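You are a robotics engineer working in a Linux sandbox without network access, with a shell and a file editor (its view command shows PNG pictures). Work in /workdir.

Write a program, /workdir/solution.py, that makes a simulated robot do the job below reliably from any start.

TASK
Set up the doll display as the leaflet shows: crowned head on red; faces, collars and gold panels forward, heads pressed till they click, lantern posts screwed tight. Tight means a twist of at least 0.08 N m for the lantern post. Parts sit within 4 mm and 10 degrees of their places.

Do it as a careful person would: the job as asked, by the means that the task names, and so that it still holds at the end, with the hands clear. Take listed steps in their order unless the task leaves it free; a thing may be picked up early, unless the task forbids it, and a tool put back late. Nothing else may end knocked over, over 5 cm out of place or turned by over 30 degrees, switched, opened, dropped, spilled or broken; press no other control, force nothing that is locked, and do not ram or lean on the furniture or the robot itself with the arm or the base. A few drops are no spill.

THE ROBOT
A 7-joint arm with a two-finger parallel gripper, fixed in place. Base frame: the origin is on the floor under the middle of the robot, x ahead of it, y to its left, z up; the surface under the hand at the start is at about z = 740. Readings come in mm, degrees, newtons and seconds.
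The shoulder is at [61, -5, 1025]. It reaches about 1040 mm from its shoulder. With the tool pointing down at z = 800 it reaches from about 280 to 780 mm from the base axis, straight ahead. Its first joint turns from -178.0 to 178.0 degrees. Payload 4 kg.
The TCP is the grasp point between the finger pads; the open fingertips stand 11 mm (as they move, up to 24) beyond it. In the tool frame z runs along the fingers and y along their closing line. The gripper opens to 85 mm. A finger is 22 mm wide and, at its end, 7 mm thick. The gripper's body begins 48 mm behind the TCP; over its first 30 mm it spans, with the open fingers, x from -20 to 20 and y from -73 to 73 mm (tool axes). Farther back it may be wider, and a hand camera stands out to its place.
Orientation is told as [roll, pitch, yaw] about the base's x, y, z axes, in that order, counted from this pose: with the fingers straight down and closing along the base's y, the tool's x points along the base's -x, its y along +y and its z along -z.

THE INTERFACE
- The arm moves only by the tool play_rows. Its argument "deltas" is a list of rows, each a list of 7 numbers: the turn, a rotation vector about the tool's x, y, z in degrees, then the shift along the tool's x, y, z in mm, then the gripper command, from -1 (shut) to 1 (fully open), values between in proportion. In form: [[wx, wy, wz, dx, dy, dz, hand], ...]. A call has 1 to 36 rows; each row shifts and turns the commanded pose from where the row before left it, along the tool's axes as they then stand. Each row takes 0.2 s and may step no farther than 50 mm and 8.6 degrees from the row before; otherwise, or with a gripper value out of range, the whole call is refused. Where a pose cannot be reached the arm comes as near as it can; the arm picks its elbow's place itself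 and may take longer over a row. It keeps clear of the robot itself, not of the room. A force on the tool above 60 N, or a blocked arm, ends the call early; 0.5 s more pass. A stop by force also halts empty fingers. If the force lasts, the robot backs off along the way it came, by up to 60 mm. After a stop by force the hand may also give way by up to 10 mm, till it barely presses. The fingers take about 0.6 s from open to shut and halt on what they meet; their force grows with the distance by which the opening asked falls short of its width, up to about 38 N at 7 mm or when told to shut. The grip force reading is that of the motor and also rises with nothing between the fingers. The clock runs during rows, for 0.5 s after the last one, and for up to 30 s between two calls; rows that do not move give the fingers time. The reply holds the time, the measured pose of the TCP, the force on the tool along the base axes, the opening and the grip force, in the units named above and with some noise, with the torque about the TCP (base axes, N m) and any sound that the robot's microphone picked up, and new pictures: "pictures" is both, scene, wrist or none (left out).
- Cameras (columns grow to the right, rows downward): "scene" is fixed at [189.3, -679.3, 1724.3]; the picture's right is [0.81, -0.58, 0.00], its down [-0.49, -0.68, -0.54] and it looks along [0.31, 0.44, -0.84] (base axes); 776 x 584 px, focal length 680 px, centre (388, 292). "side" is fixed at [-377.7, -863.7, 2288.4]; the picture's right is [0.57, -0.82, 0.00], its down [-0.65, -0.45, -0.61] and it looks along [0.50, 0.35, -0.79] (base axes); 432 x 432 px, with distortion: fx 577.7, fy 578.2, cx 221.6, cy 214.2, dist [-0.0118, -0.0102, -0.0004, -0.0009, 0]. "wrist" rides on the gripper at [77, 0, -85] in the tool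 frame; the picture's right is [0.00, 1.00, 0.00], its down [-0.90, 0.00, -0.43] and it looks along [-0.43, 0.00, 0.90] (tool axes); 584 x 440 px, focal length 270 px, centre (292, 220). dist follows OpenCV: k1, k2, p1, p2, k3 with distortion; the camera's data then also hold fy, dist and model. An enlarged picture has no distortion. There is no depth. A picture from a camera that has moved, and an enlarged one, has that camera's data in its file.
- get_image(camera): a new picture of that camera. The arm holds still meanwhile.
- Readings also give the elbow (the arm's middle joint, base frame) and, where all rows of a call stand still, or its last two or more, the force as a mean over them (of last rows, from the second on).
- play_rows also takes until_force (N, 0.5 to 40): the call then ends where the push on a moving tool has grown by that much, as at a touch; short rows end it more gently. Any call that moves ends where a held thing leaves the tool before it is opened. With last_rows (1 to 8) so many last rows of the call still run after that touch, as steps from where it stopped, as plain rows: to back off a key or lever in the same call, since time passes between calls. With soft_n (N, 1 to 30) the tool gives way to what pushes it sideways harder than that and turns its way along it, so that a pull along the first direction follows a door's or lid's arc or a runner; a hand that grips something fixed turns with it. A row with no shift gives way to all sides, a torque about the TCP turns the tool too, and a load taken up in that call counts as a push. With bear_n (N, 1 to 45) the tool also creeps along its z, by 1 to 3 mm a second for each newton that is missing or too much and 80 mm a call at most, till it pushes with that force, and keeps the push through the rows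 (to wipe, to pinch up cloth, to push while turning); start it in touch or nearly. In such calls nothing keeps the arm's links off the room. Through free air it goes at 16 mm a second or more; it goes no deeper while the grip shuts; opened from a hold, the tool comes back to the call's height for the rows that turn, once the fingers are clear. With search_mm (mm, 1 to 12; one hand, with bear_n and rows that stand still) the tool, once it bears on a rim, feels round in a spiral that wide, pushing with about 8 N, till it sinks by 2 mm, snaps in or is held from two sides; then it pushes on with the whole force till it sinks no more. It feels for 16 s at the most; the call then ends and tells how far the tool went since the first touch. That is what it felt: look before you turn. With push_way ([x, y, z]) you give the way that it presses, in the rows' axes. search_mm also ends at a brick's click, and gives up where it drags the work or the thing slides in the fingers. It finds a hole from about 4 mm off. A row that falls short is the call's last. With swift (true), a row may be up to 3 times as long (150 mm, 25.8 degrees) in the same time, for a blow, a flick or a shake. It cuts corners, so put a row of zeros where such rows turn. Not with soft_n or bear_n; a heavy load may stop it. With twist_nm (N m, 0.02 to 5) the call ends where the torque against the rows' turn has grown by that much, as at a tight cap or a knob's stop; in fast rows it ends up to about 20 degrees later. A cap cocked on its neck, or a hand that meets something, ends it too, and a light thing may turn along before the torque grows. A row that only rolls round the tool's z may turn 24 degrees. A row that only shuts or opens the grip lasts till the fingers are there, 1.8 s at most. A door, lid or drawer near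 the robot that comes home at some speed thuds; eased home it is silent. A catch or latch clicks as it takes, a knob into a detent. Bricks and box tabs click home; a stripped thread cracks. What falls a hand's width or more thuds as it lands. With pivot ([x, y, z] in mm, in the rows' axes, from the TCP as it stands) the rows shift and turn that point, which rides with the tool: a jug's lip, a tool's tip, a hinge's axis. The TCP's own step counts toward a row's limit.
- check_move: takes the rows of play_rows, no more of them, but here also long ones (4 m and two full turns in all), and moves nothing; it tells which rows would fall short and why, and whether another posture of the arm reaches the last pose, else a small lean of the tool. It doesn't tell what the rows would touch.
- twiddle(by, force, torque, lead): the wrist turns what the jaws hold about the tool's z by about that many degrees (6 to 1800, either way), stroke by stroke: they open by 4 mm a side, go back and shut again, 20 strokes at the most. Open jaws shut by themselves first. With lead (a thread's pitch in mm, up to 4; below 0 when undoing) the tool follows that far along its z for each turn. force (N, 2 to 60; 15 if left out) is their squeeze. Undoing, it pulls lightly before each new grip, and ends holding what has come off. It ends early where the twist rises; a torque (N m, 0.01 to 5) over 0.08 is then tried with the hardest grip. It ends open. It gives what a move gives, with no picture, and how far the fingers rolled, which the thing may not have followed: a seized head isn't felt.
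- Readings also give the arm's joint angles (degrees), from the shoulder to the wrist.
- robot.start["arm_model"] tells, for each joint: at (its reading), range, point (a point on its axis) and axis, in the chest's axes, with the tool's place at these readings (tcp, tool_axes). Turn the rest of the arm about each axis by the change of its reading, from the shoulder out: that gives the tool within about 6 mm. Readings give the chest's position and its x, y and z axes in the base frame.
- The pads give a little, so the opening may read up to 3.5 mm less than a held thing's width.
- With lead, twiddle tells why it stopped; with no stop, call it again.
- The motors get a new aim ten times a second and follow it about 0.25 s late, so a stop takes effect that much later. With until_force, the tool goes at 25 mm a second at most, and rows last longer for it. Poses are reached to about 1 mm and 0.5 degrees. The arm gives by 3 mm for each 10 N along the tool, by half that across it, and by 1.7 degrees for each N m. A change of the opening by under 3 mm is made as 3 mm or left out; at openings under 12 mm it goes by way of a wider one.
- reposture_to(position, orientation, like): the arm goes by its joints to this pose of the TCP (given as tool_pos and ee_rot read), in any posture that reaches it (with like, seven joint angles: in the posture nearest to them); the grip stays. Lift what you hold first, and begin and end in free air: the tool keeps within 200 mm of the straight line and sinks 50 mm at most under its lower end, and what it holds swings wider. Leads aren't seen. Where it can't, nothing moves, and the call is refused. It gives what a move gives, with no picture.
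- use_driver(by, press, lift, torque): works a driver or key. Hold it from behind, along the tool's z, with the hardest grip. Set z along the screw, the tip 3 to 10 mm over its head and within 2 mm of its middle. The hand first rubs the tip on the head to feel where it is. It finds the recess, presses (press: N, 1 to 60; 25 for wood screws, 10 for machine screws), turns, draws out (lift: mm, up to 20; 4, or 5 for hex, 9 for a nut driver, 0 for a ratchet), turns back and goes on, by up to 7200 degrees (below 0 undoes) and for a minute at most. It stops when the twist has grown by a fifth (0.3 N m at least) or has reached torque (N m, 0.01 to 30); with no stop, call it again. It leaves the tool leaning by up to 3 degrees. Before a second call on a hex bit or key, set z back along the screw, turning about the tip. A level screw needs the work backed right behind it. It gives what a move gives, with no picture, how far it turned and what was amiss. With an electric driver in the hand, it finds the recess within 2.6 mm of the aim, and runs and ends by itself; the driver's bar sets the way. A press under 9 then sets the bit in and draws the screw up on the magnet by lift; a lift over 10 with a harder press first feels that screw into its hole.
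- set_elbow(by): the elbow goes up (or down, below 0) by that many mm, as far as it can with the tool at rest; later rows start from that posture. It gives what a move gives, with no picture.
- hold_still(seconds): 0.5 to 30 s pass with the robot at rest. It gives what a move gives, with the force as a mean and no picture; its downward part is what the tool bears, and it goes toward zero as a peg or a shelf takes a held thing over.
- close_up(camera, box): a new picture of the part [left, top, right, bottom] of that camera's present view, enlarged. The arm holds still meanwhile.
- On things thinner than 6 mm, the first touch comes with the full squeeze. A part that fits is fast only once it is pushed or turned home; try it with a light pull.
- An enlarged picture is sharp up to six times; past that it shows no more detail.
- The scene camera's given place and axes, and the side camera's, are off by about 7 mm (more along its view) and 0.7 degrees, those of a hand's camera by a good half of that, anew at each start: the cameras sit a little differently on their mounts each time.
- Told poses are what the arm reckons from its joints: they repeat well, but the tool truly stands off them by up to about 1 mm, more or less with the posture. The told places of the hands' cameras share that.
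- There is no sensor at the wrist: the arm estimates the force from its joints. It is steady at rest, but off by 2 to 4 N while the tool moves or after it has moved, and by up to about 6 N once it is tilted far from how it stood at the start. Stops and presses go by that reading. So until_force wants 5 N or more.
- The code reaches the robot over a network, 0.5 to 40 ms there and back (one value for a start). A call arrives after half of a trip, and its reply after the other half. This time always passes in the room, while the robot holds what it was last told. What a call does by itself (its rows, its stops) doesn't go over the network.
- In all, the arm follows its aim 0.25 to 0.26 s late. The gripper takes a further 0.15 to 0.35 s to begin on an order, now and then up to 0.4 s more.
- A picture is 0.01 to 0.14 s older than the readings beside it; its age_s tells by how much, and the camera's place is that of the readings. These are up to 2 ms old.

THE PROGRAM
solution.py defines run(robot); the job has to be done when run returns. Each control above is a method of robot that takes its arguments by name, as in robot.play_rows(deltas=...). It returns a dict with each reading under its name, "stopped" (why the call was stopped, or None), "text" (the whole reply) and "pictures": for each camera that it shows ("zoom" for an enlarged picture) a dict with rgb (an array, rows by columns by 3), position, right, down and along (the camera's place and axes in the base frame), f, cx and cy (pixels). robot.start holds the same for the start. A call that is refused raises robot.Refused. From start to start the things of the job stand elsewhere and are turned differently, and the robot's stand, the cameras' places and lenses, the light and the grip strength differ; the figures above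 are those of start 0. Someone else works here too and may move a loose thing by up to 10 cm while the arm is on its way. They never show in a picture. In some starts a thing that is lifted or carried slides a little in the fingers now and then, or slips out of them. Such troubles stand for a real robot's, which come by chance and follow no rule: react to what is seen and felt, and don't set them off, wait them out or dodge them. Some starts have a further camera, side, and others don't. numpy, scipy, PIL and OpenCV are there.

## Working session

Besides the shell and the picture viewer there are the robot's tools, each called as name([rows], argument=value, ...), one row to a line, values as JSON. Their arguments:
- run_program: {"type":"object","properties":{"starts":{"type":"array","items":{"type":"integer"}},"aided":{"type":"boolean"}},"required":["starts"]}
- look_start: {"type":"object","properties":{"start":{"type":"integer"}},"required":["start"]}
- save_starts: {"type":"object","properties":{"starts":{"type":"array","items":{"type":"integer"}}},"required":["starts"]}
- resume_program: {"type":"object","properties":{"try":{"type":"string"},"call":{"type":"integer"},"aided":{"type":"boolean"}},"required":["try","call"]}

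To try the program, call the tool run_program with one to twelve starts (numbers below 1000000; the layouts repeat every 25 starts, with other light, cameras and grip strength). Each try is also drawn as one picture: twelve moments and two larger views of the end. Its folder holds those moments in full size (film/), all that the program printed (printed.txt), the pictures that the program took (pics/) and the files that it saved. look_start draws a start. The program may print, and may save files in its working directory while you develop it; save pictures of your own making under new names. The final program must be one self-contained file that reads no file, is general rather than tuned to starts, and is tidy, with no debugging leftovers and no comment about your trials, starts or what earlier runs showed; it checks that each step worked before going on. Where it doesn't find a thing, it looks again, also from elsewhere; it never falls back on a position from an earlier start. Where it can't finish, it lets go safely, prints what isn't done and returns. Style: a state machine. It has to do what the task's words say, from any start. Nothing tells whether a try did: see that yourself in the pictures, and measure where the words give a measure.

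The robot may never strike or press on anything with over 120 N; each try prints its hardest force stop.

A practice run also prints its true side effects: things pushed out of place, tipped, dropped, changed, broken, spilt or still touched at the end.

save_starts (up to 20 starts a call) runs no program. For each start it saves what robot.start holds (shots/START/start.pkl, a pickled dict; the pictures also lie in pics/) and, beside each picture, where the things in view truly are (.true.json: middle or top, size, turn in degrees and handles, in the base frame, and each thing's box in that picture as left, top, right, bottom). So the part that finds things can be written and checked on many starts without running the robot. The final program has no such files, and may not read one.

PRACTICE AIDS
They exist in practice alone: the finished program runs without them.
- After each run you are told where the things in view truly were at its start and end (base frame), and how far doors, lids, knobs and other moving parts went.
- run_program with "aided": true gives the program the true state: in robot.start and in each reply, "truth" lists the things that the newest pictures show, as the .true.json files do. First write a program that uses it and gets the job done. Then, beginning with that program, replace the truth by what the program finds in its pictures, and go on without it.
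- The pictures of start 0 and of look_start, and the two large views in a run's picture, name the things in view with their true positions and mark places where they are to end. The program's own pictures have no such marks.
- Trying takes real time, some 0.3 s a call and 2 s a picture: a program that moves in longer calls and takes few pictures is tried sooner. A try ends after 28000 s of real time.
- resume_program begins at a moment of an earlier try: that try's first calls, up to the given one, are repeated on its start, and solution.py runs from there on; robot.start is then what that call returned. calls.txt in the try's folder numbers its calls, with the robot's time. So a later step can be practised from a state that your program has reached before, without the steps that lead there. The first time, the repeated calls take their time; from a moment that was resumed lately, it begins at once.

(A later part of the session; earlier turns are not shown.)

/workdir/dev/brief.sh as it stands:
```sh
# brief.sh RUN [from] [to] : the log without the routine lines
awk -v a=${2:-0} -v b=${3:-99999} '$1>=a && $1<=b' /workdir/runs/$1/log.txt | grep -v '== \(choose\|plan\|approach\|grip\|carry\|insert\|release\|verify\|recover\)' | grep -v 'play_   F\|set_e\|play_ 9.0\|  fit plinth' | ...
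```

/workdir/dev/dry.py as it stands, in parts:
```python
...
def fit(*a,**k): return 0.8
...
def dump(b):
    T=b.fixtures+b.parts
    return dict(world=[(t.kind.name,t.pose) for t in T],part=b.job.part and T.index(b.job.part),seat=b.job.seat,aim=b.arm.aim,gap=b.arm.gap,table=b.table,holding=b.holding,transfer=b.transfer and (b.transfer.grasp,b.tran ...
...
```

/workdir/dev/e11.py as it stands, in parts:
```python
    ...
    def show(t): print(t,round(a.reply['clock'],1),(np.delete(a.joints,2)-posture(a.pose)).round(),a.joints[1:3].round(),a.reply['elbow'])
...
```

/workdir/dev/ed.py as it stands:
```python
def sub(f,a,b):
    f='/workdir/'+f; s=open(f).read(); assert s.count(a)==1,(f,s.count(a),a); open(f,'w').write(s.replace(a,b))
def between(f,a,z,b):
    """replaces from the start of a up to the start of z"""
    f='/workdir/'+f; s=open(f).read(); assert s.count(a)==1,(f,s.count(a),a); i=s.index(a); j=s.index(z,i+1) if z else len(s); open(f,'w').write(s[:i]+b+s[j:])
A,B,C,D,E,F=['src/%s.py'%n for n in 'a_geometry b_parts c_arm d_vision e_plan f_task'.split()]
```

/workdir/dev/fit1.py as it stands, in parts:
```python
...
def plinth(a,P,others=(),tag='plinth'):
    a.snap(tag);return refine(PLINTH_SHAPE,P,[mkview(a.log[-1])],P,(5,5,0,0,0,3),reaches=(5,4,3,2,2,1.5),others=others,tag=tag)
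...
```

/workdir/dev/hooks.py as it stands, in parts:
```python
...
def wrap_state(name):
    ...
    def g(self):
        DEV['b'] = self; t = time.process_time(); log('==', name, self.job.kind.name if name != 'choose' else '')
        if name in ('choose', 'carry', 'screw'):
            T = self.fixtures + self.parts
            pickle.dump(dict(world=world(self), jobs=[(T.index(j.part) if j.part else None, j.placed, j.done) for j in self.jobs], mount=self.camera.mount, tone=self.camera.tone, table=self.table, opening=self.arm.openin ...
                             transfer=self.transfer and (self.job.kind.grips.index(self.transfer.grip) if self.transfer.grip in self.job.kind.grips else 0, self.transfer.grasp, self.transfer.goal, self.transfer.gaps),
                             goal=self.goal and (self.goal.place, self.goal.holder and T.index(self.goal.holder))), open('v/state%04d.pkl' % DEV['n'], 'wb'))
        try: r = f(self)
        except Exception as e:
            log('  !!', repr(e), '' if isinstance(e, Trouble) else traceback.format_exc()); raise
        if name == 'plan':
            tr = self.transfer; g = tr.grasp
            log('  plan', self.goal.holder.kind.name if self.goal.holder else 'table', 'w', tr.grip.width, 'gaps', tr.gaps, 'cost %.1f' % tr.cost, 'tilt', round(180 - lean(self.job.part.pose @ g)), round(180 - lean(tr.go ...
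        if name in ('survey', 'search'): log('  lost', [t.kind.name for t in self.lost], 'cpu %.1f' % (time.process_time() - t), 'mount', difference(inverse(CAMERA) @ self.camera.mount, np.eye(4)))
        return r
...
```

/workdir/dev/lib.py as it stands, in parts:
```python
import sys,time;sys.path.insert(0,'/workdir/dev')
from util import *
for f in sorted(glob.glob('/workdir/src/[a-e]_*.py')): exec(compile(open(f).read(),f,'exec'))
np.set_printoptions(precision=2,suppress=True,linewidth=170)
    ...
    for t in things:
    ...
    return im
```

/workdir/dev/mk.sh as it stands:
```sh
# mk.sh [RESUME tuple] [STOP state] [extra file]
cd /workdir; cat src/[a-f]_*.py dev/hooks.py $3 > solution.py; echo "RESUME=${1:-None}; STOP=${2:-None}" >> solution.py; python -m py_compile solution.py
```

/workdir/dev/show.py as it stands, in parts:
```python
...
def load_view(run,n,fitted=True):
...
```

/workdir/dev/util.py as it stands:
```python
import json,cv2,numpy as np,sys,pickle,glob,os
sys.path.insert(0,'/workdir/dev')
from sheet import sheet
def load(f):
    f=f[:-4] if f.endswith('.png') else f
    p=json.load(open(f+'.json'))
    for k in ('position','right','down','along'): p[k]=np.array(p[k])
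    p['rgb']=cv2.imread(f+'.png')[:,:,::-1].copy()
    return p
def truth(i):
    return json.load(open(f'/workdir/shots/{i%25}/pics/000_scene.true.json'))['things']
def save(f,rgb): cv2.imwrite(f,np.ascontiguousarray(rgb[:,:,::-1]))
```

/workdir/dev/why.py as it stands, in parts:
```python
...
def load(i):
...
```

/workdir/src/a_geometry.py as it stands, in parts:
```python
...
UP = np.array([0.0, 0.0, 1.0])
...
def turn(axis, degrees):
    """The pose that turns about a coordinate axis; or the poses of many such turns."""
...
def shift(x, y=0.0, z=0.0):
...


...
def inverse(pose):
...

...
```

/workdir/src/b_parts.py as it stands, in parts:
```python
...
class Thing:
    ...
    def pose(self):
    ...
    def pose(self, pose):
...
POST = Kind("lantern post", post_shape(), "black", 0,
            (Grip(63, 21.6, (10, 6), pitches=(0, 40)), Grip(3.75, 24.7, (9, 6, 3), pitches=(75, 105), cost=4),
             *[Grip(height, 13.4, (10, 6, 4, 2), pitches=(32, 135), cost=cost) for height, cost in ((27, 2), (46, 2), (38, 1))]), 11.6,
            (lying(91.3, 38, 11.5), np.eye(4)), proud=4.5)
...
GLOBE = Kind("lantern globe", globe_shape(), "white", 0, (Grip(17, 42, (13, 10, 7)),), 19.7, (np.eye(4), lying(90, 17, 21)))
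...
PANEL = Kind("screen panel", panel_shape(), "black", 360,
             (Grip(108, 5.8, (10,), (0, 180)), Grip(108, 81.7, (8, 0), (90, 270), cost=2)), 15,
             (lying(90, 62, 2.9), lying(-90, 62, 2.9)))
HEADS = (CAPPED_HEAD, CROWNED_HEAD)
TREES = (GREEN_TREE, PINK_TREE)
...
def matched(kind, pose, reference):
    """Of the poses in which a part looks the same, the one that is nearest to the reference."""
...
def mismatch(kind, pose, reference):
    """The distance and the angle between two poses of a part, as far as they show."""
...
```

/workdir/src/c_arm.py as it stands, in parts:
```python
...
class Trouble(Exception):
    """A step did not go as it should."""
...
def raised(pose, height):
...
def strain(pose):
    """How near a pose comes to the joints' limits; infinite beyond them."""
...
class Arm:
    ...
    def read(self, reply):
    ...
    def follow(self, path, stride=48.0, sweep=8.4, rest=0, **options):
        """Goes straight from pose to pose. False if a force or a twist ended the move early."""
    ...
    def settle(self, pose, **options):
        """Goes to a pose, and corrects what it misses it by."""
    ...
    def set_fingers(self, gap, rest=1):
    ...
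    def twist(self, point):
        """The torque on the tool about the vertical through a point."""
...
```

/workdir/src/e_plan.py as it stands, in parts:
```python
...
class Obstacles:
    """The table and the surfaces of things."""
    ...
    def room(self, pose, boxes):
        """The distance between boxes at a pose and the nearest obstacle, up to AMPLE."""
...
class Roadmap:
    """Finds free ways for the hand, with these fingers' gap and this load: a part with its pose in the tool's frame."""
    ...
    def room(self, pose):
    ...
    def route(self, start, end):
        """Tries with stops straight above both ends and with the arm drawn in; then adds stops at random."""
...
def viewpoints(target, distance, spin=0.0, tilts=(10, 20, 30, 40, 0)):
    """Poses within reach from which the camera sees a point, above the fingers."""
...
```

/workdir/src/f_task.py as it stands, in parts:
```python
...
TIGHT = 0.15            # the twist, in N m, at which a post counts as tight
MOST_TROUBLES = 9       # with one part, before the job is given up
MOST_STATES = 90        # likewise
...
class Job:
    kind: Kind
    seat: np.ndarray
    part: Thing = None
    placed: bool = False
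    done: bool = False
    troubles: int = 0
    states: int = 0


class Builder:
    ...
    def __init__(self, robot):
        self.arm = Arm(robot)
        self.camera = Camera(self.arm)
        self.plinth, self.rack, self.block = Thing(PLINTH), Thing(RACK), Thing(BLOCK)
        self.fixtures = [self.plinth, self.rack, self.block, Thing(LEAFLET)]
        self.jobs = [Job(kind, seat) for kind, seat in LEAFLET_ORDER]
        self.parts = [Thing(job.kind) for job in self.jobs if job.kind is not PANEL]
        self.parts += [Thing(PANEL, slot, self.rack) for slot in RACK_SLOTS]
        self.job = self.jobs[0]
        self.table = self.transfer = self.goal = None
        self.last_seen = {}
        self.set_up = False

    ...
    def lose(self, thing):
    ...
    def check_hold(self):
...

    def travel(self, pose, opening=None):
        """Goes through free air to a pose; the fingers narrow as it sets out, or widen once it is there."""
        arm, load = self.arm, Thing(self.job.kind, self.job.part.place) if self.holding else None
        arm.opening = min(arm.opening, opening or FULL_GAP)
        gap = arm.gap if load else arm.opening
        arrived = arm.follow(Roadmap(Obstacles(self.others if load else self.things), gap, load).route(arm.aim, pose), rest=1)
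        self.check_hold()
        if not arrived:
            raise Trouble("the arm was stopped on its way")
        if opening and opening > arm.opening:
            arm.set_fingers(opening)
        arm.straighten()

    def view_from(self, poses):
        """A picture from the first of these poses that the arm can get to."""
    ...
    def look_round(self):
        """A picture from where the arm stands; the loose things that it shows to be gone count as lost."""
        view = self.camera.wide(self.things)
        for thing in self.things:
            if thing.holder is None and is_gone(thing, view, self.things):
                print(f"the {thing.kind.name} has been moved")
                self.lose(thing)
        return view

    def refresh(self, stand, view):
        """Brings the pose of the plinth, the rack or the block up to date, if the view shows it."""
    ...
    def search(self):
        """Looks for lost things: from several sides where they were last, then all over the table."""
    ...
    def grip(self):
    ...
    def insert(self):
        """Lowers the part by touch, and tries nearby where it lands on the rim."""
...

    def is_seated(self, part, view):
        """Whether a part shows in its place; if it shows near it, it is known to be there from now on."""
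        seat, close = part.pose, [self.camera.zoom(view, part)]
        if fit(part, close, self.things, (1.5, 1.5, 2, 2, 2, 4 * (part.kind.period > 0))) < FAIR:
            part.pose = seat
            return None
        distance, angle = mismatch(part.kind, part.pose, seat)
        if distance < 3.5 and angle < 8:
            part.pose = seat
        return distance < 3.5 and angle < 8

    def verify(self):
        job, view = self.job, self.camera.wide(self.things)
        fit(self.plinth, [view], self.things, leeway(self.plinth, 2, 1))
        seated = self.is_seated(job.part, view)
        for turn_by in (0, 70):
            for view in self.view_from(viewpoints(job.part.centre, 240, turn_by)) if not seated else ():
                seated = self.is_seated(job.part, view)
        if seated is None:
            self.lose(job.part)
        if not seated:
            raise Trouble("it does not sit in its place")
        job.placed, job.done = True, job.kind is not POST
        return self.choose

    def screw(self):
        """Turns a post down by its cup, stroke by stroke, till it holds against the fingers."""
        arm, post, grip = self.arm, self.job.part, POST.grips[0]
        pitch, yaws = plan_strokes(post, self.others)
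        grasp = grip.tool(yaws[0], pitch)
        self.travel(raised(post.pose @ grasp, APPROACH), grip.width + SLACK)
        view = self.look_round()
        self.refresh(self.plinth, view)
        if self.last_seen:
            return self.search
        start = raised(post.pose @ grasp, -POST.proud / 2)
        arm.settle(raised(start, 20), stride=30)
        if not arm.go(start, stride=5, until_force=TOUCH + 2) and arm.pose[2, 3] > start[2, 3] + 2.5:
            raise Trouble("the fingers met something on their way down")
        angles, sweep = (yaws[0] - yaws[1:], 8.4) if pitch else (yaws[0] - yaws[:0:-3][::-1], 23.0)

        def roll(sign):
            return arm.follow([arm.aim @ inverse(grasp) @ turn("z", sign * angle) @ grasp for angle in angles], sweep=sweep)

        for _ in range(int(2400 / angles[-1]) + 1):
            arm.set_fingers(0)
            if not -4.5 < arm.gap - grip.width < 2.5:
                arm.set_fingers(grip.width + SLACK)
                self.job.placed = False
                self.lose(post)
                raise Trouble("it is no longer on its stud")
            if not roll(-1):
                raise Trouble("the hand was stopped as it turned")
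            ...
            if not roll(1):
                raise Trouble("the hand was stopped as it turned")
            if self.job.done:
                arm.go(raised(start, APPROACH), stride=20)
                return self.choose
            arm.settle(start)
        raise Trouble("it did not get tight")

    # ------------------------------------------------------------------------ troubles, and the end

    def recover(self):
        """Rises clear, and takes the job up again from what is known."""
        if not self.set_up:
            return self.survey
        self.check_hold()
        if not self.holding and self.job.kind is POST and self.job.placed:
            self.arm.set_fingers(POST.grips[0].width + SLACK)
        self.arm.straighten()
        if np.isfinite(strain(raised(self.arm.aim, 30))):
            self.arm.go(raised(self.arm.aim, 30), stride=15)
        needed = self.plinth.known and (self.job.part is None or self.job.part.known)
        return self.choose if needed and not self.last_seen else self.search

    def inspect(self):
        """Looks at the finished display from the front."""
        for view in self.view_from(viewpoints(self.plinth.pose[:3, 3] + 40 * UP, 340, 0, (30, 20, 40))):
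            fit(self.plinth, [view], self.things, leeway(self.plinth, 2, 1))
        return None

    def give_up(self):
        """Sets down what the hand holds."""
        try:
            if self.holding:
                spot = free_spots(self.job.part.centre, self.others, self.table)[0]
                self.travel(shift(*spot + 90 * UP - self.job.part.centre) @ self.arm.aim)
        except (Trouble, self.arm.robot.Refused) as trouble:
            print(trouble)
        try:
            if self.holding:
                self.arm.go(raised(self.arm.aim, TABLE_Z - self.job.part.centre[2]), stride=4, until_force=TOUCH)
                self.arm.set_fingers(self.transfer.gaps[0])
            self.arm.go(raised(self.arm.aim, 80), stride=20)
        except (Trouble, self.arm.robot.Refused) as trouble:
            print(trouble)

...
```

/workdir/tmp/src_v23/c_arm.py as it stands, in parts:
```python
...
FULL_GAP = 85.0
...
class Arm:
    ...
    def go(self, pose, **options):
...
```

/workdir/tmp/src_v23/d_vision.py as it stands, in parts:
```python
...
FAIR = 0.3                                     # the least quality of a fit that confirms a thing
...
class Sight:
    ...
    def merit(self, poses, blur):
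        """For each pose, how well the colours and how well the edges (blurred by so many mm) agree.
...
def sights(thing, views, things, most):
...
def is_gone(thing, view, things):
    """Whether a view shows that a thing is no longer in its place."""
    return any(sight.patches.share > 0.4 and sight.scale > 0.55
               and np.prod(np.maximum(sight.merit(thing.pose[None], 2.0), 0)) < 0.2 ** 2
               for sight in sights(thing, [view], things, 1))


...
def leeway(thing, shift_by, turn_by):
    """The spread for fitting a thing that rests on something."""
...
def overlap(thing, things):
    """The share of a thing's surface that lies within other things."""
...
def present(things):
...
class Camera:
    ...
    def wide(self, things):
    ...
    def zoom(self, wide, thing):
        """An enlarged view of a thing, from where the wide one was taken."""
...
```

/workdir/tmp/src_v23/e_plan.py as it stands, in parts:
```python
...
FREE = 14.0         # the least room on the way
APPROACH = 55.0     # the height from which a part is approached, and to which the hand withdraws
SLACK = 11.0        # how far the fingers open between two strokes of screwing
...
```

View /tmp/s.png

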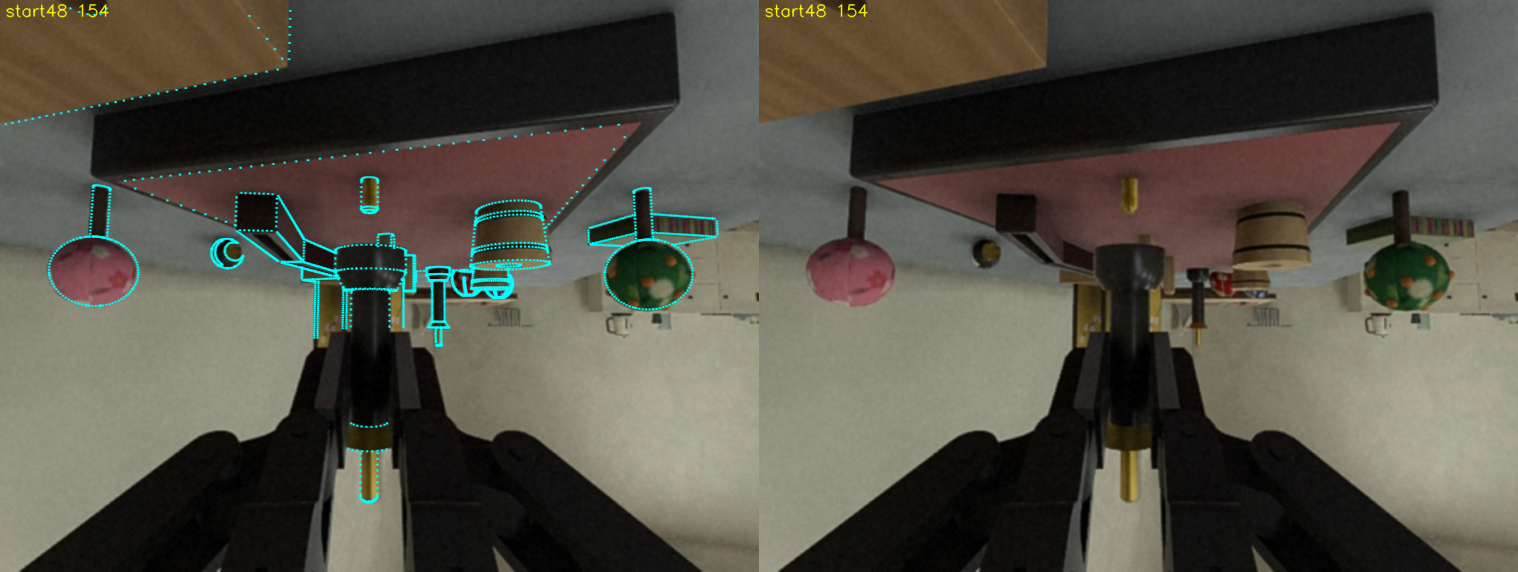

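```bash
cd /workdir/dev && cat > t_gone.py <<'E'
from show import *
import glob,re
rows=[];rng=np.random.default_rng(0)
for run in sys.argv[1:]:
    log=open('/workdir/runs/%s/log.txt'%run).read();start=int(re.search(r'(\d+) +\d+ == choose',log).group(1));last=None
    for f in sorted(glob.glob('/workdir/runs/%s/v/[0-9]*.pkl'%run)):
        n=int(f[-8:-4]);D=pickle.load(open(f,'rb'))
        if n<start or D['pic']['f']>300 or (run.endswith('48') and n>160): continue
        v,T=load_view(run,n,False);T=present(T)
        for t in T:
            if t.holder is None:
                for moved in (0,1):
                    P=t.place
                    if moved: a=rng.uniform(0,6.3);t.place=shift(60*np.cos(a),60*np.sin(a))@P
                    if not moved or overlap(t,[o for o in T if o is not t])<.01:
                      for s in sights(t,[v],T,1):
                        if s.patches.share>.4 and s.scale>.55: rows.append((run,n,t.kind.name,moved,*s.merit(t.pose[None],2.0)[:,0]))
                    t.place=P
pickle.dump(rows,open('/tmp/gone.pkl','wb'))
for moved in (0,1):
    R=[r for r in rows if r[3]==moved];M=np.array([r[4:] for r in R]);print(moved,len(R),'sum pct',np.percentile(M.sum(1),[0,.5,1,2,5,50,80,90,95]).round(2),'max pct',np.percentile(M.max(1),[0,.5,1,2,5,50,80,90,95]).round(2))
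for r in sorted([r for r in rows if not r[3]],key=lambda r:sum(r[4:]))[:12]: print(r[:3],np.round(r[4:],2).tolist())
E
sed -i 's/precision=[0-9]/precision=2/' lib.py; time timeout 500 python t_gone.py 022_start3 023_start0 023_start39 023_start40 023_start44 023_start48
```

```text
0 336 sum pct [0.62 0.66 0.85 0.92 1.   1.46 1.62 1.69 1.76] max pct [0.35 0.5  0.52 0.55 0.59 0.82 0.92 0.98 1.08]
1 257 sum pct [-0.57 -0.53 -0.51 -0.5  -0.45 -0.17  0.19  0.42  0.56] max pct [-0.25 -0.23 -0.19 -0.12 -0.08  0.01  0.21  0.41  0.53]
('023_start48', 158, 'mat') [0.01, 0.61]
('023_start39', 144, 'lantern globe') [0.28, 0.35]
('023_start48', 154, 'mat') [0.02, 0.65]
('023_start0', 49, 'lantern globe') [0.54, 0.3]
('023_start39', 144, 'crowned head') [0.25, 0.6]
('022_start3', 294, 'lantern globe') [0.51, 0.35]
('022_start3', 32, 'lantern post') [0.75, 0.16]
('023_start39', 152, 'mat') [0.5, 0.42]
('022_start3', 168, 'lantern post') [0.66, 0.28]
('023_start39', 77, 'mat') [0.5, 0.45]
('022_start3', 70, 'lantern globe') [0.55, 0.4]
('023_start40', 51, 'capped head') [0.7, 0.27]
real	0m29.300s
user	0m28.222s
sys	0m0.194s
```

```bash
cd /workdir && python - <<'E'
import sys;sys.path.insert(0,'dev')
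from ed import *
sub(D,'''    return any(sight.patches.share > 0.4 and sight.scale > 0.55
               and np.prod(np.maximum(sight.merit(thing.pose[None], 2.0), 0)) < 0.2 ** 2
''','''    return any(sight.patches.share > 0.4 and sight.scale > 0.55 and sight.merit(thing.pose[None], 2.0).sum() < 0.35
''')
sub(F,'''    troubles: int = 0
    states: int = 0
''','''    turned: float = 0
    troubles: int = 0
    states: int = 0
''')
sub(F,'''MOST_TROUBLES =''','''THREAD = 1200.0         # the least turn with which a post goes down its stud
MOST_TROUBLES =''')
sub(F,'''        self.last_seen = {}
''','''        self.last_seen, self.doubted, self.inspected = {}, set(), set()
''')
sub(F,'''            if thing.holder is None and is_gone(thing, view, self.things):
                print(f"the {thing.kind.name} has been moved")
''','''            if thing.holder is None and thing not in self.doubted and is_gone(thing, view, self.things):
                print(f"the {thing.kind.name} has been moved")
                self.doubted.add(thing)
''')
sub(F,'''        job.placed, job.done = True, job.kind is not POST
''','''        job.placed, job.done, job.turned = True, job.kind is not POST, 0
        self.doubted.clear()
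''')
between(F,'    def is_seated(','    def screw(','''    def is_seated(self, job, view):
        """Whether a job's part shows in its place; None if it does not show. If it is off its place, that is noted."""
        part = job.part
        part.place = matched(job.kind, raised(job.seat, POST.proud * (job.kind is POST)), part.place)
        seat, close = part.pose, [self.camera.zoom(view, part)]
        shown = fit(part, close, self.things, (1.5, 1.5, 2, 2, 2, 4 * (job.kind.period > 0))) >= FAIR
        distance, angle = mismatch(job.kind, part.pose, seat)
        if shown and (distance > 3.5 or angle > 8):
            return False
        part.pose = seat
        return True if shown else None

    def verify(self):
        job, view = self.job, self.camera.wide(self.things)
        fit(self.plinth, [view], self.things, leeway(self.plinth, 2, 1))
        seated = self.is_seated(job, view)
        for turn_by in (0, 70):
            for view in self.view_from(viewpoints(job.part.centre, 240, turn_by)) if not seated else ():
                self.refresh(self.plinth, view)
                seated = self.is_seated(job, view)
        if seated is None:
            self.lose(job.part)
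        if not seated:
            raise Trouble("it does not sit in its place")
        job.placed, job.done, job.turned = True, job.kind is not POST, 0
        self.doubted.clear()
        return self.choose

''')
between(F,'        for _ in range(int(2400 / angles[-1]) + 1):','    # ------------------------------------------------------------------------ troubles','''        twists = [0.0]
        for _ in range(int(2 * THREAD / angles[-1]) + 2):
            arm.set_fingers(0)
            if not -4.5 < arm.gap - grip.width < 2.5:
                arm.set_fingers(grip.width + SLACK)
                job.placed = False
                self.lose(post)
                raise Trouble("it is no longer on its stud")
            roll(-1)
            arm.follow([], rest=3)
            held = arm.twist(post.centre)
            arm.set_fingers(grip.width + SLACK, rest=4)
            twists.append(held - arm.twist(post.centre))
            job.turned += angles[-1]
            roll(1)
            if job.turned > THREAD and min(twists[-2:]) > 0.08 and np.mean(twists[-2:]) > TIGHT:
                post.pose, job.done = raised(post.pose, -POST.proud), True
                arm.go(raised(start, APPROACH), stride=20)
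                return self.choose
            arm.settle(start)
        raise Trouble("it did not get tight")

''')
sub(F,'''            return arm.follow([arm.aim @ inverse(grasp) @ turn("z", sign * angle) @ grasp for angle in angles], sweep=sweep)
''','''            if not arm.follow([arm.aim @ inverse(grasp) @ turn("z", sign * angle) @ grasp for angle in angles], sweep=sweep):
                raise Trouble("the hand was stopped as it turned")
''')
sub(F,'arm, post, grip = self.arm, self.job.part, POST.grips[0]','arm, job, post, grip = self.arm, self.job, self.job.part, POST.grips[0]')
sub(F,'''        if np.isfinite(strain(raised(self.arm.aim, 30))):
''','''        if self.roadmap().room(self.arm.aim) < FREE and np.isfinite(strain(raised(self.arm.aim, 30))):
''')
between(F,'    def travel(self','        self.check_hold()\n        if not arrived','''    def roadmap(self):
        if self.holding:
            return Roadmap(Obstacles(self.others), self.arm.gap, Thing(self.job.kind, self.job.part.place))
        return Roadmap(Obstacles(self.things), self.arm.opening)

    def travel(self, pose, opening=None):
        """Goes through free air to a pose; the fingers narrow as it sets out, or widen once it is there."""
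        arm = self.arm
        arm.opening = min(arm.opening, opening or FULL_GAP)
        arrived = arm.follow(self.roadmap().route(arm.aim, pose), rest=1)
''')
between(F,'    def inspect(self):','    def give_up(','''    def inspect(self):
        """Looks at the topmost parts of the finished display once more; one that is in doubt is verified anew."""
        for view in self.view_from(viewpoints(self.plinth.pose[:3, 3] + 40 * UP, 340, 0, (20, 30, 10, 40))):
            self.refresh(self.plinth, view)
            for job in self.jobs:
                if job.kind in (*HEADS, GLOBE, *TREES, PANEL) and job not in self.inspected and self.plinth.known:
                    self.inspected.add(job)
                    if not self.is_seated(job, view):
                        self.job, job.placed, job.done = job, False, False
                        return self.verify
        return None

''')
sub('dev/hooks.py',"if name in ('choose', 'carry', 'screw'):","if name in ('choose', 'carry', 'screw', 'inspect'):")
E
cd dev && python dry.py 0 14 && cd .. && bash dev/mk.sh
```

```text
14 ok sim 622 cpu 8 least -0.4 insert mat | park mat 0; park  head block
```

run_program(starts=[0,39,31,48,44,27])

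```text
start 0: the program ran to its end; ended at 791 s after 512 calls; force stops 0; side effects: none; picture: runs/025_start0/film.png
truly, at the start (base frame, mm): doll plinth middle [561.0, -25.0, 768.0], turned -93.0 degrees; screen panel middle [524.0, 215.0, 806.0], turned -91.0 degrees; screen panel middle [574.0, 214.0, 806.0], turned -91.0 degrees; screen panel middle [624.0, 214.0, 806.0], turned -91.0 degrees; rush mat middle [399.0, -148.0, 747.0], turned -124.0 degrees; blue doll body middle [461.0, 368.0, 761.0], turned -108.0 degrees; tree tub middle [470.0, -246.0, 753.0], turned -126.0 degrees; green toy tree middle [641.0, -446.0, 775.0], turned 40.0 degrees; lantern globe middle [743.0, -135.0, 757.0], turned 59.0 degrees; rush mat middle [373.0, 174.0, 747.0], turned -149.0 degrees; red doll body middle [612.0, 368.0, 761.0], turned -112.0 degrees; tree tub middle [379.0, -289.0, 753.0], turned -85.0 degrees; pink toy tree middle [413.0, -52.0, 775.0], turned 61.0 degrees; lantern globe middle [341.0, -32.0, 757.0], turned -2.0 degrees; capped doll head middle [447.0, -441.0, 754.0], turned 18.0 degrees; lantern post middle [642.0, -355.0, 752.0], turned 171.0 degrees
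truly, at the end (base frame, mm): doll plinth middle [560.0, -26.0, 768.0], turned -94.0 degrees; screen panel middle [610.0, -117.0, 826.0], turned -114.0 degrees; screen panel middle [622.0, 58.0, 826.0], turned -74.0 degrees; screen panel middle [630.0, -31.0, 827.0], turned -94.0 degrees; rush mat middle [571.0, 15.0, 771.0], turned -94.0 degrees; blue doll body middle [571.0, 15.0, 799.0], turned -94.0 degrees; tree tub middle [506.0, 60.0, 777.0], turned -80.0 degrees; green toy tree middle [506.0, 61.0, 809.0], turned 167.0 degrees; lantern globe middle [561.0, 107.0, 845.0], turned 87.0 degrees; rush mat middle [566.0, -68.0, 771.0], turned 86.0 degrees; red doll body middle [566.0, -68.0, 799.0], turned -93.0 degrees; tree tub middle [495.0, -103.0, 777.0], turned -52.0 degrees; pink toy tree middle [494.0, -103.0, 809.0], turned 48.0 degrees; lantern globe middle [543.0, -158.0, 845.0], turned -68.0 degrees; capped doll head middle [571.0, 15.0, 840.0], turned -93.0 degrees; lantern post middle [561.0, 107.0, 806.0], turned -70.0 degrees
The display is set up.

start 39: the program ran to its end; ended at 974 s after 662 calls; force stops 0; side effects: none; picture: runs/025_start39/film.png
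truly, at the start (base frame, mm): doll plinth middle [734.0, 67.0, 768.0], turned 168.0 degrees; screen panel middle [584.0, 313.0, 806.0], turned -78.0 degrees; screen panel middle [633.0, 323.0, 806.0], turned -78.0 degrees; screen panel middle [682.0, 333.0, 806.0], turned -78.0 degrees; rush mat middle [426.0, 153.0, 747.0], turned -150.0 degrees; blue doll body middle [413.0, 35.0, 761.0], turned -165.0 degrees; tree tub middle [465.0, -229.0, 753.0], turned -5.0 degrees; green toy tree middle [470.0, -295.0, 775.0], turned 32.0 degrees; lantern globe middle [593.0, -294.0, 757.0], turned -60.0 degrees; rush mat middle [777.0, 380.0, 747.0], turned 88.0 degrees; red doll body middle [458.0, 409.0, 761.0], turned 76.0 degrees; tree tub middle [672.0, -315.0, 753.0], turned 59.0 degrees; pink toy tree middle [516.0, -157.0, 775.0], turned -155.0 degrees; lantern globe middle [392.0, -84.0, 757.0], turned -118.0 degrees; capped doll head middle [773.0, -141.0, 754.0], turned 108.0 degrees; lantern post middle [541.0, -397.0, 752.0], turned 163.0 degrees
truly, at the end (base frame, mm): doll plinth middle [734.0, 68.0, 768.0], turned 168.0 degrees; screen panel middle [637.0, 31.0, 834.0], turned 149.0 degrees; screen panel middle [808.0, -4.0, 826.0], turned -172.0 degrees; screen panel middle [720.0, 1.0, 827.0], turned 168.0 degrees; rush mat middle [691.0, 69.0, 771.0], turned 169.0 degrees; blue doll body middle [773.0, 52.0, 799.0], turned 168.0 degrees; tree tub middle [665.0, 144.0, 777.0], turned 69.0 degrees; green toy tree middle [826.0, 110.0, 809.0], turned 144.0 degrees; lantern globe middle [866.0, 50.0, 846.0], turned -95.0 degrees; rush mat middle [773.0, 52.0, 771.0], turned -11.0 degrees; red doll body middle [691.0, 69.0, 799.0], turned 168.0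 degrees; tree tub middle [826.0, 110.0, 777.0], turned 145.0 degrees; pink toy tree middle [665.0, 144.0, 809.0], turned -140.0 degrees; lantern globe middle [605.0, 103.0, 845.0], turned -139.0 degrees; capped doll head middle [773.0, 52.0, 840.0], turned 168.0 degrees; lantern post middle [866.0, 49.0, 807.0], turned 64.0 degrees
screen panel: it did not go into its place
screen panel: it did not go into its place
The display is set up.

start 31: the program ran to its end; ended at 1255 s after 884 calls; force stops 0; side effects: none; picture: runs/025_start31/film.png
truly, at the start (base frame, mm): doll plinth middle [695.0, 178.0, 768.0], turned -168.0 degrees; screen panel middle [537.0, 401.0, 806.0], turned -87.0 degrees; screen panel middle [587.0, 403.0, 806.0], turned -87.0 degrees; screen panel middle [637.0, 405.0, 806.0], turned -87.0 degrees; rush mat middle [811.0, 412.0, 747.0], turned 119.0 degrees; blue doll body middle [696.0, 512.0, 761.0], turned 177.0 degrees; tree tub middle [570.0, -257.0, 753.0], turned 17.0 degrees; green toy tree middle [678.0, -251.0, 775.0], turned 96.0 degrees; lantern globe middle [438.0, -86.0, 757.0], turned -128.0 degrees; rush mat middle [429.0, 468.0, 747.0], turned 28.0 degrees; red doll body middle [648.0, 0.0, 761.0], turned -155.0 degrees; tree tub middle [518.0, -102.0, 753.0], turned -129.0 degrees; pink toy tree middle [385.0, 70.0, 775.0], turned -177.0 degrees; lantern globe middle [470.0, -322.0, 757.0], turned -151.0 degrees; capped doll head middle [482.0, 18.0, 754.0], turned 67.0 degrees; lantern post middle [504.0, -216.0, 752.0], turned -83.0 degrees
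truly, at the end (base frame, mm): doll plinth middle [696.0, 180.0, 768.0], turned -169.0 degrees; screen panel middle [620.0, 106.0, 827.0], turned 171.0 degrees; screen panel middle [802.0, 148.0, 836.0], turned -149.0 degrees; screen panel middle [710.0, 110.0, 826.0], turned -169.0 degrees; rush mat middle [739.0, 181.0, 771.0], turned -169.0 degrees; blue doll body middle [738.0, 181.0, 799.0], turned -169.0 degrees; tree tub middle [765.0, 256.0, 777.0], turned 120.0 degrees; green toy tree middle [764.0, 256.0, 809.0], turned 98.0 degrees; lantern globe middle [564.0, 162.0, 845.0], turned -66.0 degrees; rush mat middle [656.0, 164.0, 771.0], turned 11.0 degrees; red doll body middle [656.0, 164.0, 799.0], turned -168.0 degrees; tree tub middle [604.0, 224.0, 777.0], turned -90.0 degrees; pink toy tree middle [603.0, 224.0, 809.0], turned -116.0 degrees; lantern globe middle [825.0, 214.0, 845.0], turned -15.0 degrees; capped doll head middle [738.0, 181.0, 840.0], turned -166.0 degrees; lantern post middle [825.0, 214.0, 806.0], turned 149.0 degrees
screen panel: it did not go into its place
screen panel: it did not go into its place
screen panel: it did not go into its place
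screen panel: it did not go into its place
screen panel: it did not go into its place
screen panel: it did not go into its place
The display is set up.

start 48: the program ran to its end; ended at 1440 s after 911 calls; force stops 0; side effects: none; picture: runs/025_start48/film.png
truly, at the start (base frame, mm): doll plinth middle [598.0, 63.0, 768.0], turned -91.0 degrees; screen panel middle [673.0, 302.0, 806.0], turned -77.0 degrees; screen panel middle [721.0, 313.0, 806.0], turned -77.0 degrees; screen panel middle [770.0, 324.0, 806.0], turned -77.0 degrees; rush mat middle [537.0, 303.0, 747.0], turned -125.0 degrees; blue doll body middle [511.0, 531.0, 761.0], turned 109.0 degrees; tree tub middle [486.0, -246.0, 753.0], turned -89.0 degrees; green toy tree middle [458.0, 46.0, 775.0], turned -176.0 degrees; lantern globe middle [379.0, 24.0, 757.0], turned -44.0 degrees; rush mat middle [418.0, 137.0, 747.0], turned 153.0 degrees; red doll body middle [566.0, 416.0, 761.0], turned 101.0 degrees; tree tub middle [432.0, -132.0, 753.0], turned 7.0 degrees; pink toy tree middle [764.0, -37.0, 775.0], turned -18.0 degrees; lantern globe middle [550.0, -314.0, 757.0], turned 150.0 degrees; capped doll head middle [725.0, -264.0, 754.0], turned 50.0 degrees; lantern post middle [395.0, -244.0, 751.0], turned 142.0 degrees
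truly, at the end (base frame, mm): doll plinth middle [598.0, 64.0, 768.0], turned -91.0 degrees; screen panel middle [653.0, -32.0, 831.0], turned -111.0 degrees; screen panel middle [464.0, 338.0, 802.0], turned -71.0 degrees; screen panel middle [670.0, 52.0, 833.0], turned -91.0 degrees; rush mat middle [607.0, 106.0, 771.0], turned -91.0 degrees; blue doll body middle [607.0, 105.0, 799.0], turned -91.0 degrees; tree tub middle [540.0, 147.0, 777.0], turned -45.0 degrees; green toy tree middle [540.0, 147.0, 809.0], turned -171.0 degrees; lantern globe middle [587.0, -70.0, 845.0], turned -86.0 degrees; rush mat middle [605.0, 22.0, 771.0], turned -91.0 degrees; red doll body middle [606.0, 21.0, 799.0], turned -91.0 degrees; tree tub middle [537.0, -17.0, 777.0], turned 27.0 degrees; pink toy tree middle [537.0, -17.0, 809.0], turned -21.0 degrees; lantern globe middle [593.0, 197.0, 845.0], turned -162.0 degrees; capped doll head middle [607.0, 105.0, 840.0], turned -89.0 degrees; lantern post middle [593.0, 197.0, 806.0], turned -85.0 degrees
lantern post: it did not get tight
lantern post: it did not get tight
lantern post: it did not get tight
mat: the fingers did not close on it as they should
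the mat has been moved
screen panel: it did not go into its place
screen panel: it did not go into its place
screen panel: it does not sit in its place
screen panel: it did not go into its place
screen panel: it did not go into its place
screen panel: it did not go into its place
screen panel: it did not go into its place
screen panel: it did not go into its place
screen panel: it did not go into its place
screen panel: it did not go into its place
Not done: screen panel

start 44: the program ran to its end; ended at 921 s after 600 calls; force stops 0; side effects: none; picture: runs/025_start44/film.png
truly, at the start (base frame, mm): doll plinth middle [630.0, -210.0, 768.0], turned -179.0 degrees; screen panel middle [485.0, -45.0, 806.0], turned -91.0 degrees; screen panel middle [535.0, -46.0, 806.0], turned -91.0 degrees; screen panel middle [585.0, -47.0, 806.0], turned -91.0 degrees; rush mat middle [700.0, -55.0, 747.0], turned -77.0 degrees; blue doll body middle [525.0, 89.0, 761.0], turned -13.0 degrees; tree tub middle [365.0, -215.0, 753.0], turned -80.0 degrees; green toy tree middle [575.0, -676.0, 775.0], turned 127.0 degrees; lantern globe middle [418.0, -441.0, 757.0], turned 136.0 degrees; rush mat middle [372.0, 86.0, 747.0], turned -24.0 degrees; red doll body middle [381.0, -142.0, 761.0], turned 126.0 degrees; tree tub middle [603.0, -372.0, 753.0], turned -142.0 degrees; pink toy tree middle [394.0, -563.0, 775.0], turned 108.0 degrees; lantern globe middle [339.0, -749.0, 757.0], turned -133.0 degrees; capped doll head middle [506.0, -383.0, 754.0], turned -131.0 degrees; lantern post middle [280.0, -480.0, 751.0], turned 161.0 degrees
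truly, at the end (base frame, mm): doll plinth middle [629.0, -208.0, 768.0], turned 180.0 degrees; screen panel middle [542.0, -264.0, 826.0], turned 160.0 degrees; screen panel middle [717.0, -264.0, 826.0], turned -160.0 degrees; screen panel middle [630.0, -280.0, 826.0], turned 180.0 degrees; rush mat middle [672.0, -216.0, 771.0], turned 0.0 degrees; blue doll body middle [671.0, -217.0, 799.0], turned -179.0 degrees; tree tub middle [547.0, -148.0, 777.0], turned -105.0 degrees; green toy tree middle [712.0, -148.0, 809.0], turned 110.0 degrees; lantern globe middle [496.0, -200.0, 845.0], turned 160.0 degrees; rush mat middle [588.0, -217.0, 771.0], turned 0.0 degrees; red doll body middle [587.0, -216.0, 799.0], turned 179.0 degrees; tree tub middle [712.0, -148.0, 777.0], turned -127.0 degrees; pink toy tree middle [547.0, -149.0, 809.0], turned 83.0 degrees; lantern globe middle [763.0, -201.0, 845.0], turned -82.0 degrees; capped doll head middle [672.0, -216.0, 840.0], turned -179.0 degrees; lantern post middle [496.0, -200.0, 806.0], turned -132.0 degrees
lantern post: it slipped out of the fingers
lantern post: it slipped out of the fingers
capped head: it was the other head
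capped head: it was the other head
The display is set up.

start 27: the program ran to its end; ended at 961 s after 618 calls; force stops 0; side effects: none; picture: runs/025_start27/film.png
truly, at the start (base frame, mm): doll plinth middle [595.0, 244.0, 768.0], turned 179.0 degrees; screen panel middle [563.0, 456.0, 806.0], turned -109.0 degrees; screen panel middle [610.0, 440.0, 806.0], turned -109.0 degrees; screen panel middle [658.0, 424.0, 806.0], turned -109.0 degrees; rush mat middle [367.0, 215.0, 747.0], turned -6.0 degrees; blue doll body middle [373.0, 325.0, 761.0], turned 78.0 degrees; tree tub middle [378.0, 16.0, 753.0], turned -103.0 degrees; green toy tree middle [528.0, 94.0, 775.0], turned 115.0 degrees; lantern globe middle [408.0, -68.0, 757.0], turned 133.0 degrees; rush mat middle [461.0, 563.0, 747.0], turned -40.0 degrees; red doll body middle [437.0, 425.0, 761.0], turned -9.0 degrees; tree tub middle [415.0, -298.0, 753.0], turned 137.0 degrees; pink toy tree middle [453.0, 9.0, 775.0], turned -34.0 degrees; lantern globe middle [434.0, -181.0, 757.0], turned 45.0 degrees; capped doll head middle [512.0, 26.0, 754.0], turned 51.0 degrees; lantern post middle [609.0, -202.0, 752.0], turned -91.0 degrees
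truly, at the end (base frame, mm): doll plinth middle [594.0, 244.0, 768.0], turned 179.0 degrees; screen panel middle [563.0, 456.0, 806.0], turned -109.0 degrees; screen panel middle [610.0, 440.0, 806.0], turned -109.0 degrees; screen panel middle [512.0, -210.0, 743.0], turned 178.0 degrees; rush mat middle [552.0, 237.0, 771.0], turned -1.0 degrees; blue doll body middle [636.0, 235.0, 799.0], turned 178.0 degrees; tree tub middle [514.0, 306.0, 777.0], turned -54.0 degrees; green toy tree middle [678.0, 302.0, 809.0], turned 111.0 degrees; lantern globe middle [461.0, 255.0, 845.0], turned 163.0 degrees; rush mat middle [636.0, 235.0, 771.0], turned 178.0 degrees; red doll body middle [552.0, 236.0, 799.0], turned 178.0 degrees; tree tub middle [678.0, 302.0, 777.0], turned -152.0 degrees; pink toy tree middle [514.0, 306.0, 809.0], turned 24.0 degrees; lantern globe middle [728.0, 248.0, 845.0], turned -13.0 degrees; capped doll head middle [636.0, 235.0, 840.0], turned 178.0 degrees; lantern post middle [727.0, 248.0, 806.0], turned -101.0 degrees
lantern post: it slipped out of the fingers
crowned head: it slipped out of the fingers
screen panel: it did not go into its place
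screen panel: it did not go into its place
screen panel: it did not go into its place
screen panel: it did not go into its place
screen panel: it did not go into its place
screen panel: it did not go into its place
screen panel: it did not go into its place
screen panel: it did not go into its place
screen panel: it did not go into its place
screen panel: it did not go into its place
Not done: screen panel, screen panel, screen panel
```

```bash
cd /workdir; cat > dev/from.sh <<'E'
# from.sh RUN pattern [lines] : brief log from the first line matching the pattern
n=$(grep -m1 "$2" /workdir/runs/$1/log.txt | awk '{print $1}'); bash /workdir/dev/brief.sh $1 $n | head -${3:-50}
E
bash dev/from.sh 025_start39 "plan screen" 75; tail -1 runs/025_start*/log.txt
```

```text
 498 785 fit pink tree q=0.88 [-0.1 0.4 0.6 0 0 0 ]
 498 785 plan plinth w 5.8 gaps (27.8, 27.8) cost 1.3 tilt 7 8 cpu 0.0
 501 792 best_fit rack q=0.57 [0.2 2.1 0 0 0 -0.2]
 502 792 pinpoint screen panel q=0.83 [-0.1 0.1 0 0 0 0.2]
 509 804 best_fit plinth q=0.73 [0.6 -0.1 0 0 0 -0.2]
 510 804 fit_held screen panel q=0.7 [0. -0.6 -0.4 0.1 -0.5 -0.8]
 513 807 7.0 [-2.1 -0.2 13.6 0.2 2.7 0 ] F [0.4, -1.2, 2.0] gap 5.9 
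 515 810 7.0 [-0.1 0.2 0.3 0.1 0 0.2] F [-0.9, -0.6, 4.7] gap 5.9 
 519 815 fit screen panel q=0.78 [-0.5 0.9 -0.2 0.1 0.2 -0.3]
 519 815 plan plinth w 5.8 gaps (18.8, 27.8) cost 1.2 tilt 15 15 cpu 0.0
 522 821 best_fit rack q=0.64 [0.2 0.4 0 0 0 0.1]
 523 821 pinpoint screen panel q=0.8 [-0.2 -0.5 0 0 0 -0.2]
 529 834 best_fit plinth q=0.73 [0.3 0.5 0 0 0 -0.1]
 530 834 fit_held screen panel q=0.71 [1. -0.3 -0.3 0 0.3 -0.3]
 533 836 7.0 [3.2 -0.2 14.4 0 -3.3 -0.1] F [-0.8, -2.1, 0.2] gap 5.9 
 535 840 7.0 [-0.6 -0.4 1. 0 0.2 -0.1] F [-1.9, -2.1, 5.6] gap 5.9 
 539 844 fit screen panel q=0.84 [-2.8 -2.1 0.6 -0.6 1.1 0 ]
 539 844 plan plinth w 5.8 gaps (27.8, 27.8) cost 0.0 tilt 0 0 cpu 0.0
 541 848 best_fit rack q=0.65 [-0.7 -0.1 0 0 0 0.3]
 542 848 pinpoint screen panel q=0.79 [0. -0.7 0 0 0 0 ]
 549 860 best_fit plinth q=0.71 [-1.1 0.2 0 0 0 0.3]
 550 860 fit_held screen panel q=0.57 [-39.1 -1.7 -0.9 0.7 -22.4 0.5]
 550 860 plan plinth w 5.8 gaps (27.8, 27.8) cost 0.8 tilt 0 22 cpu 0.0
 553 867 best_fit plinth q=0.51 [0.3 -0.9 0 0 0 -0.5]
 554 867 fit_held screen panel q=0.76 [-1.3 -1.9 -0.2 0.7 -0.7 0.5]
 556 869 7.0 [-2.8 -0.3 16.8 0 3. 0.1] F [-1.2, -2.1, 7.1] gap 5.9 
 560 873 7.0 [-4.2 0 16.8 -0.2 3.4 -0.3] F [-1.3, -1.2, 1.8] gap 5.9 
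 564 878 7.0 [-2.8 -0.8 16.8 0 3. -0.1] F [-2.8, -3.2, 7.0] gap 5.9 
 568 882 7.0 [-3.4 2.5 16.9 0.4 3.1 0.1] F [-0.6, -1.9, 6.3] gap 5.9 
 572 885 7.0 [-3.1 -0.8 16.8 0.1 3.2 0.1] F [-2.6, -3.2, 4.7] gap 5.9 
 576 888 7.0 [-2.9 1.7 16.8 0.1 2.8 -0.1] F [-1.5, -2.3, 5.1] gap 5.9 
 580 892 7.0 [-4.1 -1.6 16.9 0.1 3.3 -0.2] F [-1.4, -4.1, 4.7] gap 5.9 
 581 894 !! Trouble('it did not go into its place') 
 582 895 plan plinth w 5.8 gaps (27.8, 27.8) cost 0.9 tilt 26 23 cpu 0.0
 584 896 best_fit plinth q=0.64 [0.1 0.1 0 0 0 0.1]
 585 896 fit_held screen panel q=0.71 [3. 1.1 3.1 -0.4 3.2 -0.6]
 588 899 7.0 [-3.3 0.1 15.3 0.3 3.1 -0.1] F [-1.0, -3.9, 3.7] gap 5.9 
 590 902 7.0 [1.3 0 15.1 0.2 -0.1 0.1] F [-1.9, -2.2, 3.4] gap 5.9 
 594 906 7.0 [-3.8 0.5 15.2 0.1 3.5 -0.2] F [-1.4, -2.2, 4.2] gap 5.9 
 596 909 7.0 [2.1 0.6 15. 0 -0.2 0.1] F [-0.7, -2.3, 3.0] gap 5.9 
 600 912 7.0 [-3. -0.4 15.3 0.1 3.1 0 ] F [-1.3, -3.5, 4.0] gap 5.9 
 602 916 7.0 [1.1 -0.3 14.9 0.1 0 0 ] F [-2.4, -2.7, 2.1] gap 5.9 
 606 919 7.0 [-3. 1.1 15.1 -0.1 3.2 0 ] F [0.3, -1.6, 2.6] gap 5.9 
 608 923 7.0 [2.2 1.6 15.2 0.4 -0.4 0 ] F [-1.2, -2.0, 2.9] gap 5.9 
 612 926 7.0 [-2.7 -0.8 15.2 0.2 3. -0.2] F [-2.3, -4.9, 3.6] gap 5.9 
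 614 930 7.0 [0.3 -0.4 14.7 0.6 0.3 -0.2] F [-2.6, -1.7, 1.3] gap 5.9 
 618 933 7.0 [-3.3 1.7 15.2 0.1 3.1 0.1] F [-0.4, -1.3, 3.2] gap 5.9 
 620 936 7.0 [1.7 1.5 15. 0.2 -0.2 0.3] F [-0.1, -1.8, 1.9] gap 5.9 
 624 940 7.0 [-4.2 -0.9 15.1 0.3 3.2 -0.2] F [-2.9, -4.4, 3.0] gap 5.9 
 626 943 7.0 [0.7 -0.3 14.7 0.7 0 0.1] F [-2.0, -3.2, 3.4] gap 5.9 
 627 945 !! Trouble('it did not go into its place') 
 628 946 plan plinth w 5.8 gaps (27.8, 27.8) cost 0.7 tilt 20 20 cpu 0.0
 630 948 best_fit plinth q=0.61 [0.2 -1. 0 0 0 0.3]
 631 948 fit_held screen panel q=0.69 [49. -2.9 10.2 1.1 26.7 1.8]
 631 948 plan plinth w 5.8 gaps (27.8, 27.8) cost 0.4 tilt 20 7 cpu 0.0
 633 955 best_fit plinth q=0.71 [-0.5 2.5 0 0 0 0.1]
 634 955 fit_held screen panel q=0.67 [3.1 3.5 0 -2. 1.3 -0.1]
 637 957 7.0 [-3.7 0.4 12.8 0.1 3.1 0 ] F [0.0, -0.6, 0.9] gap 5.9 
 639 961 7.0 [-0.5 -1.2 -0.2 -0.3 0.2 -0.2] F [-0.4, -1.0, 3.2] gap 5.9 
 643 965 fit screen panel q=0.91 [-2.5 -4.7 -0.8 -1.9 1.1 0.2]
 643 965 == inspect screen panel
 646 968 best_fit plinth q=0.58 [0.3 -2.4 0 0 0 -0.2]
 647 968 fit capped head q=0.73 [-0.6 1.6 1.1 -0.1 0.5 -0.3]
 648 968 fit crowned head q=0.73 [0.5 1.3 1.6 -0.1 -0.3 -0.6]
 649 968 fit lantern globe q=0.73 [0.4 1.2 0 0 0 0 ]
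 650 968 fit lantern globe q=0.72 [0.2 2.2 0.1 0 0.1 0 ]
 651 968 fit green tree q=0.81 [0.6 0.5 -0.4 -0.1 -0.1 0 ]
 652 968 fit pink tree q=0.88 [-0.1 2. 0.5 0 0 0 ]
 653 968 fit screen panel q=0.76 [4. -2.6 -1.7 -4.6 -0.9 0.2]
 655 968 fit screen panel q=0.67 [7.6 -1. -2.7 -3.9 -2.2 0.4]
 657 971 best_fit plinth q=0.62 [-0.6 1.9 0 0 0 0.2]
 658 971 fit screen panel q=0.66 [0.3 0.4 -0.1 -0.1 -0.1 -0.2]
 658 971 == inspect screen panel
 660 973 best_fit plinth q=0.6 [0.4 -2. 0 0 0 -0.2]
 661 973 fit screen panel q=0.69 [-1.4 -0.2 -0.7 -1. 0.9 0 ]tail: option used in invalid context -- 1
```

```bash
cd /workdir/dev && python show.py 025_start39 3 0.85 549 550 554 631 634 643
```

```text
(no output)
```

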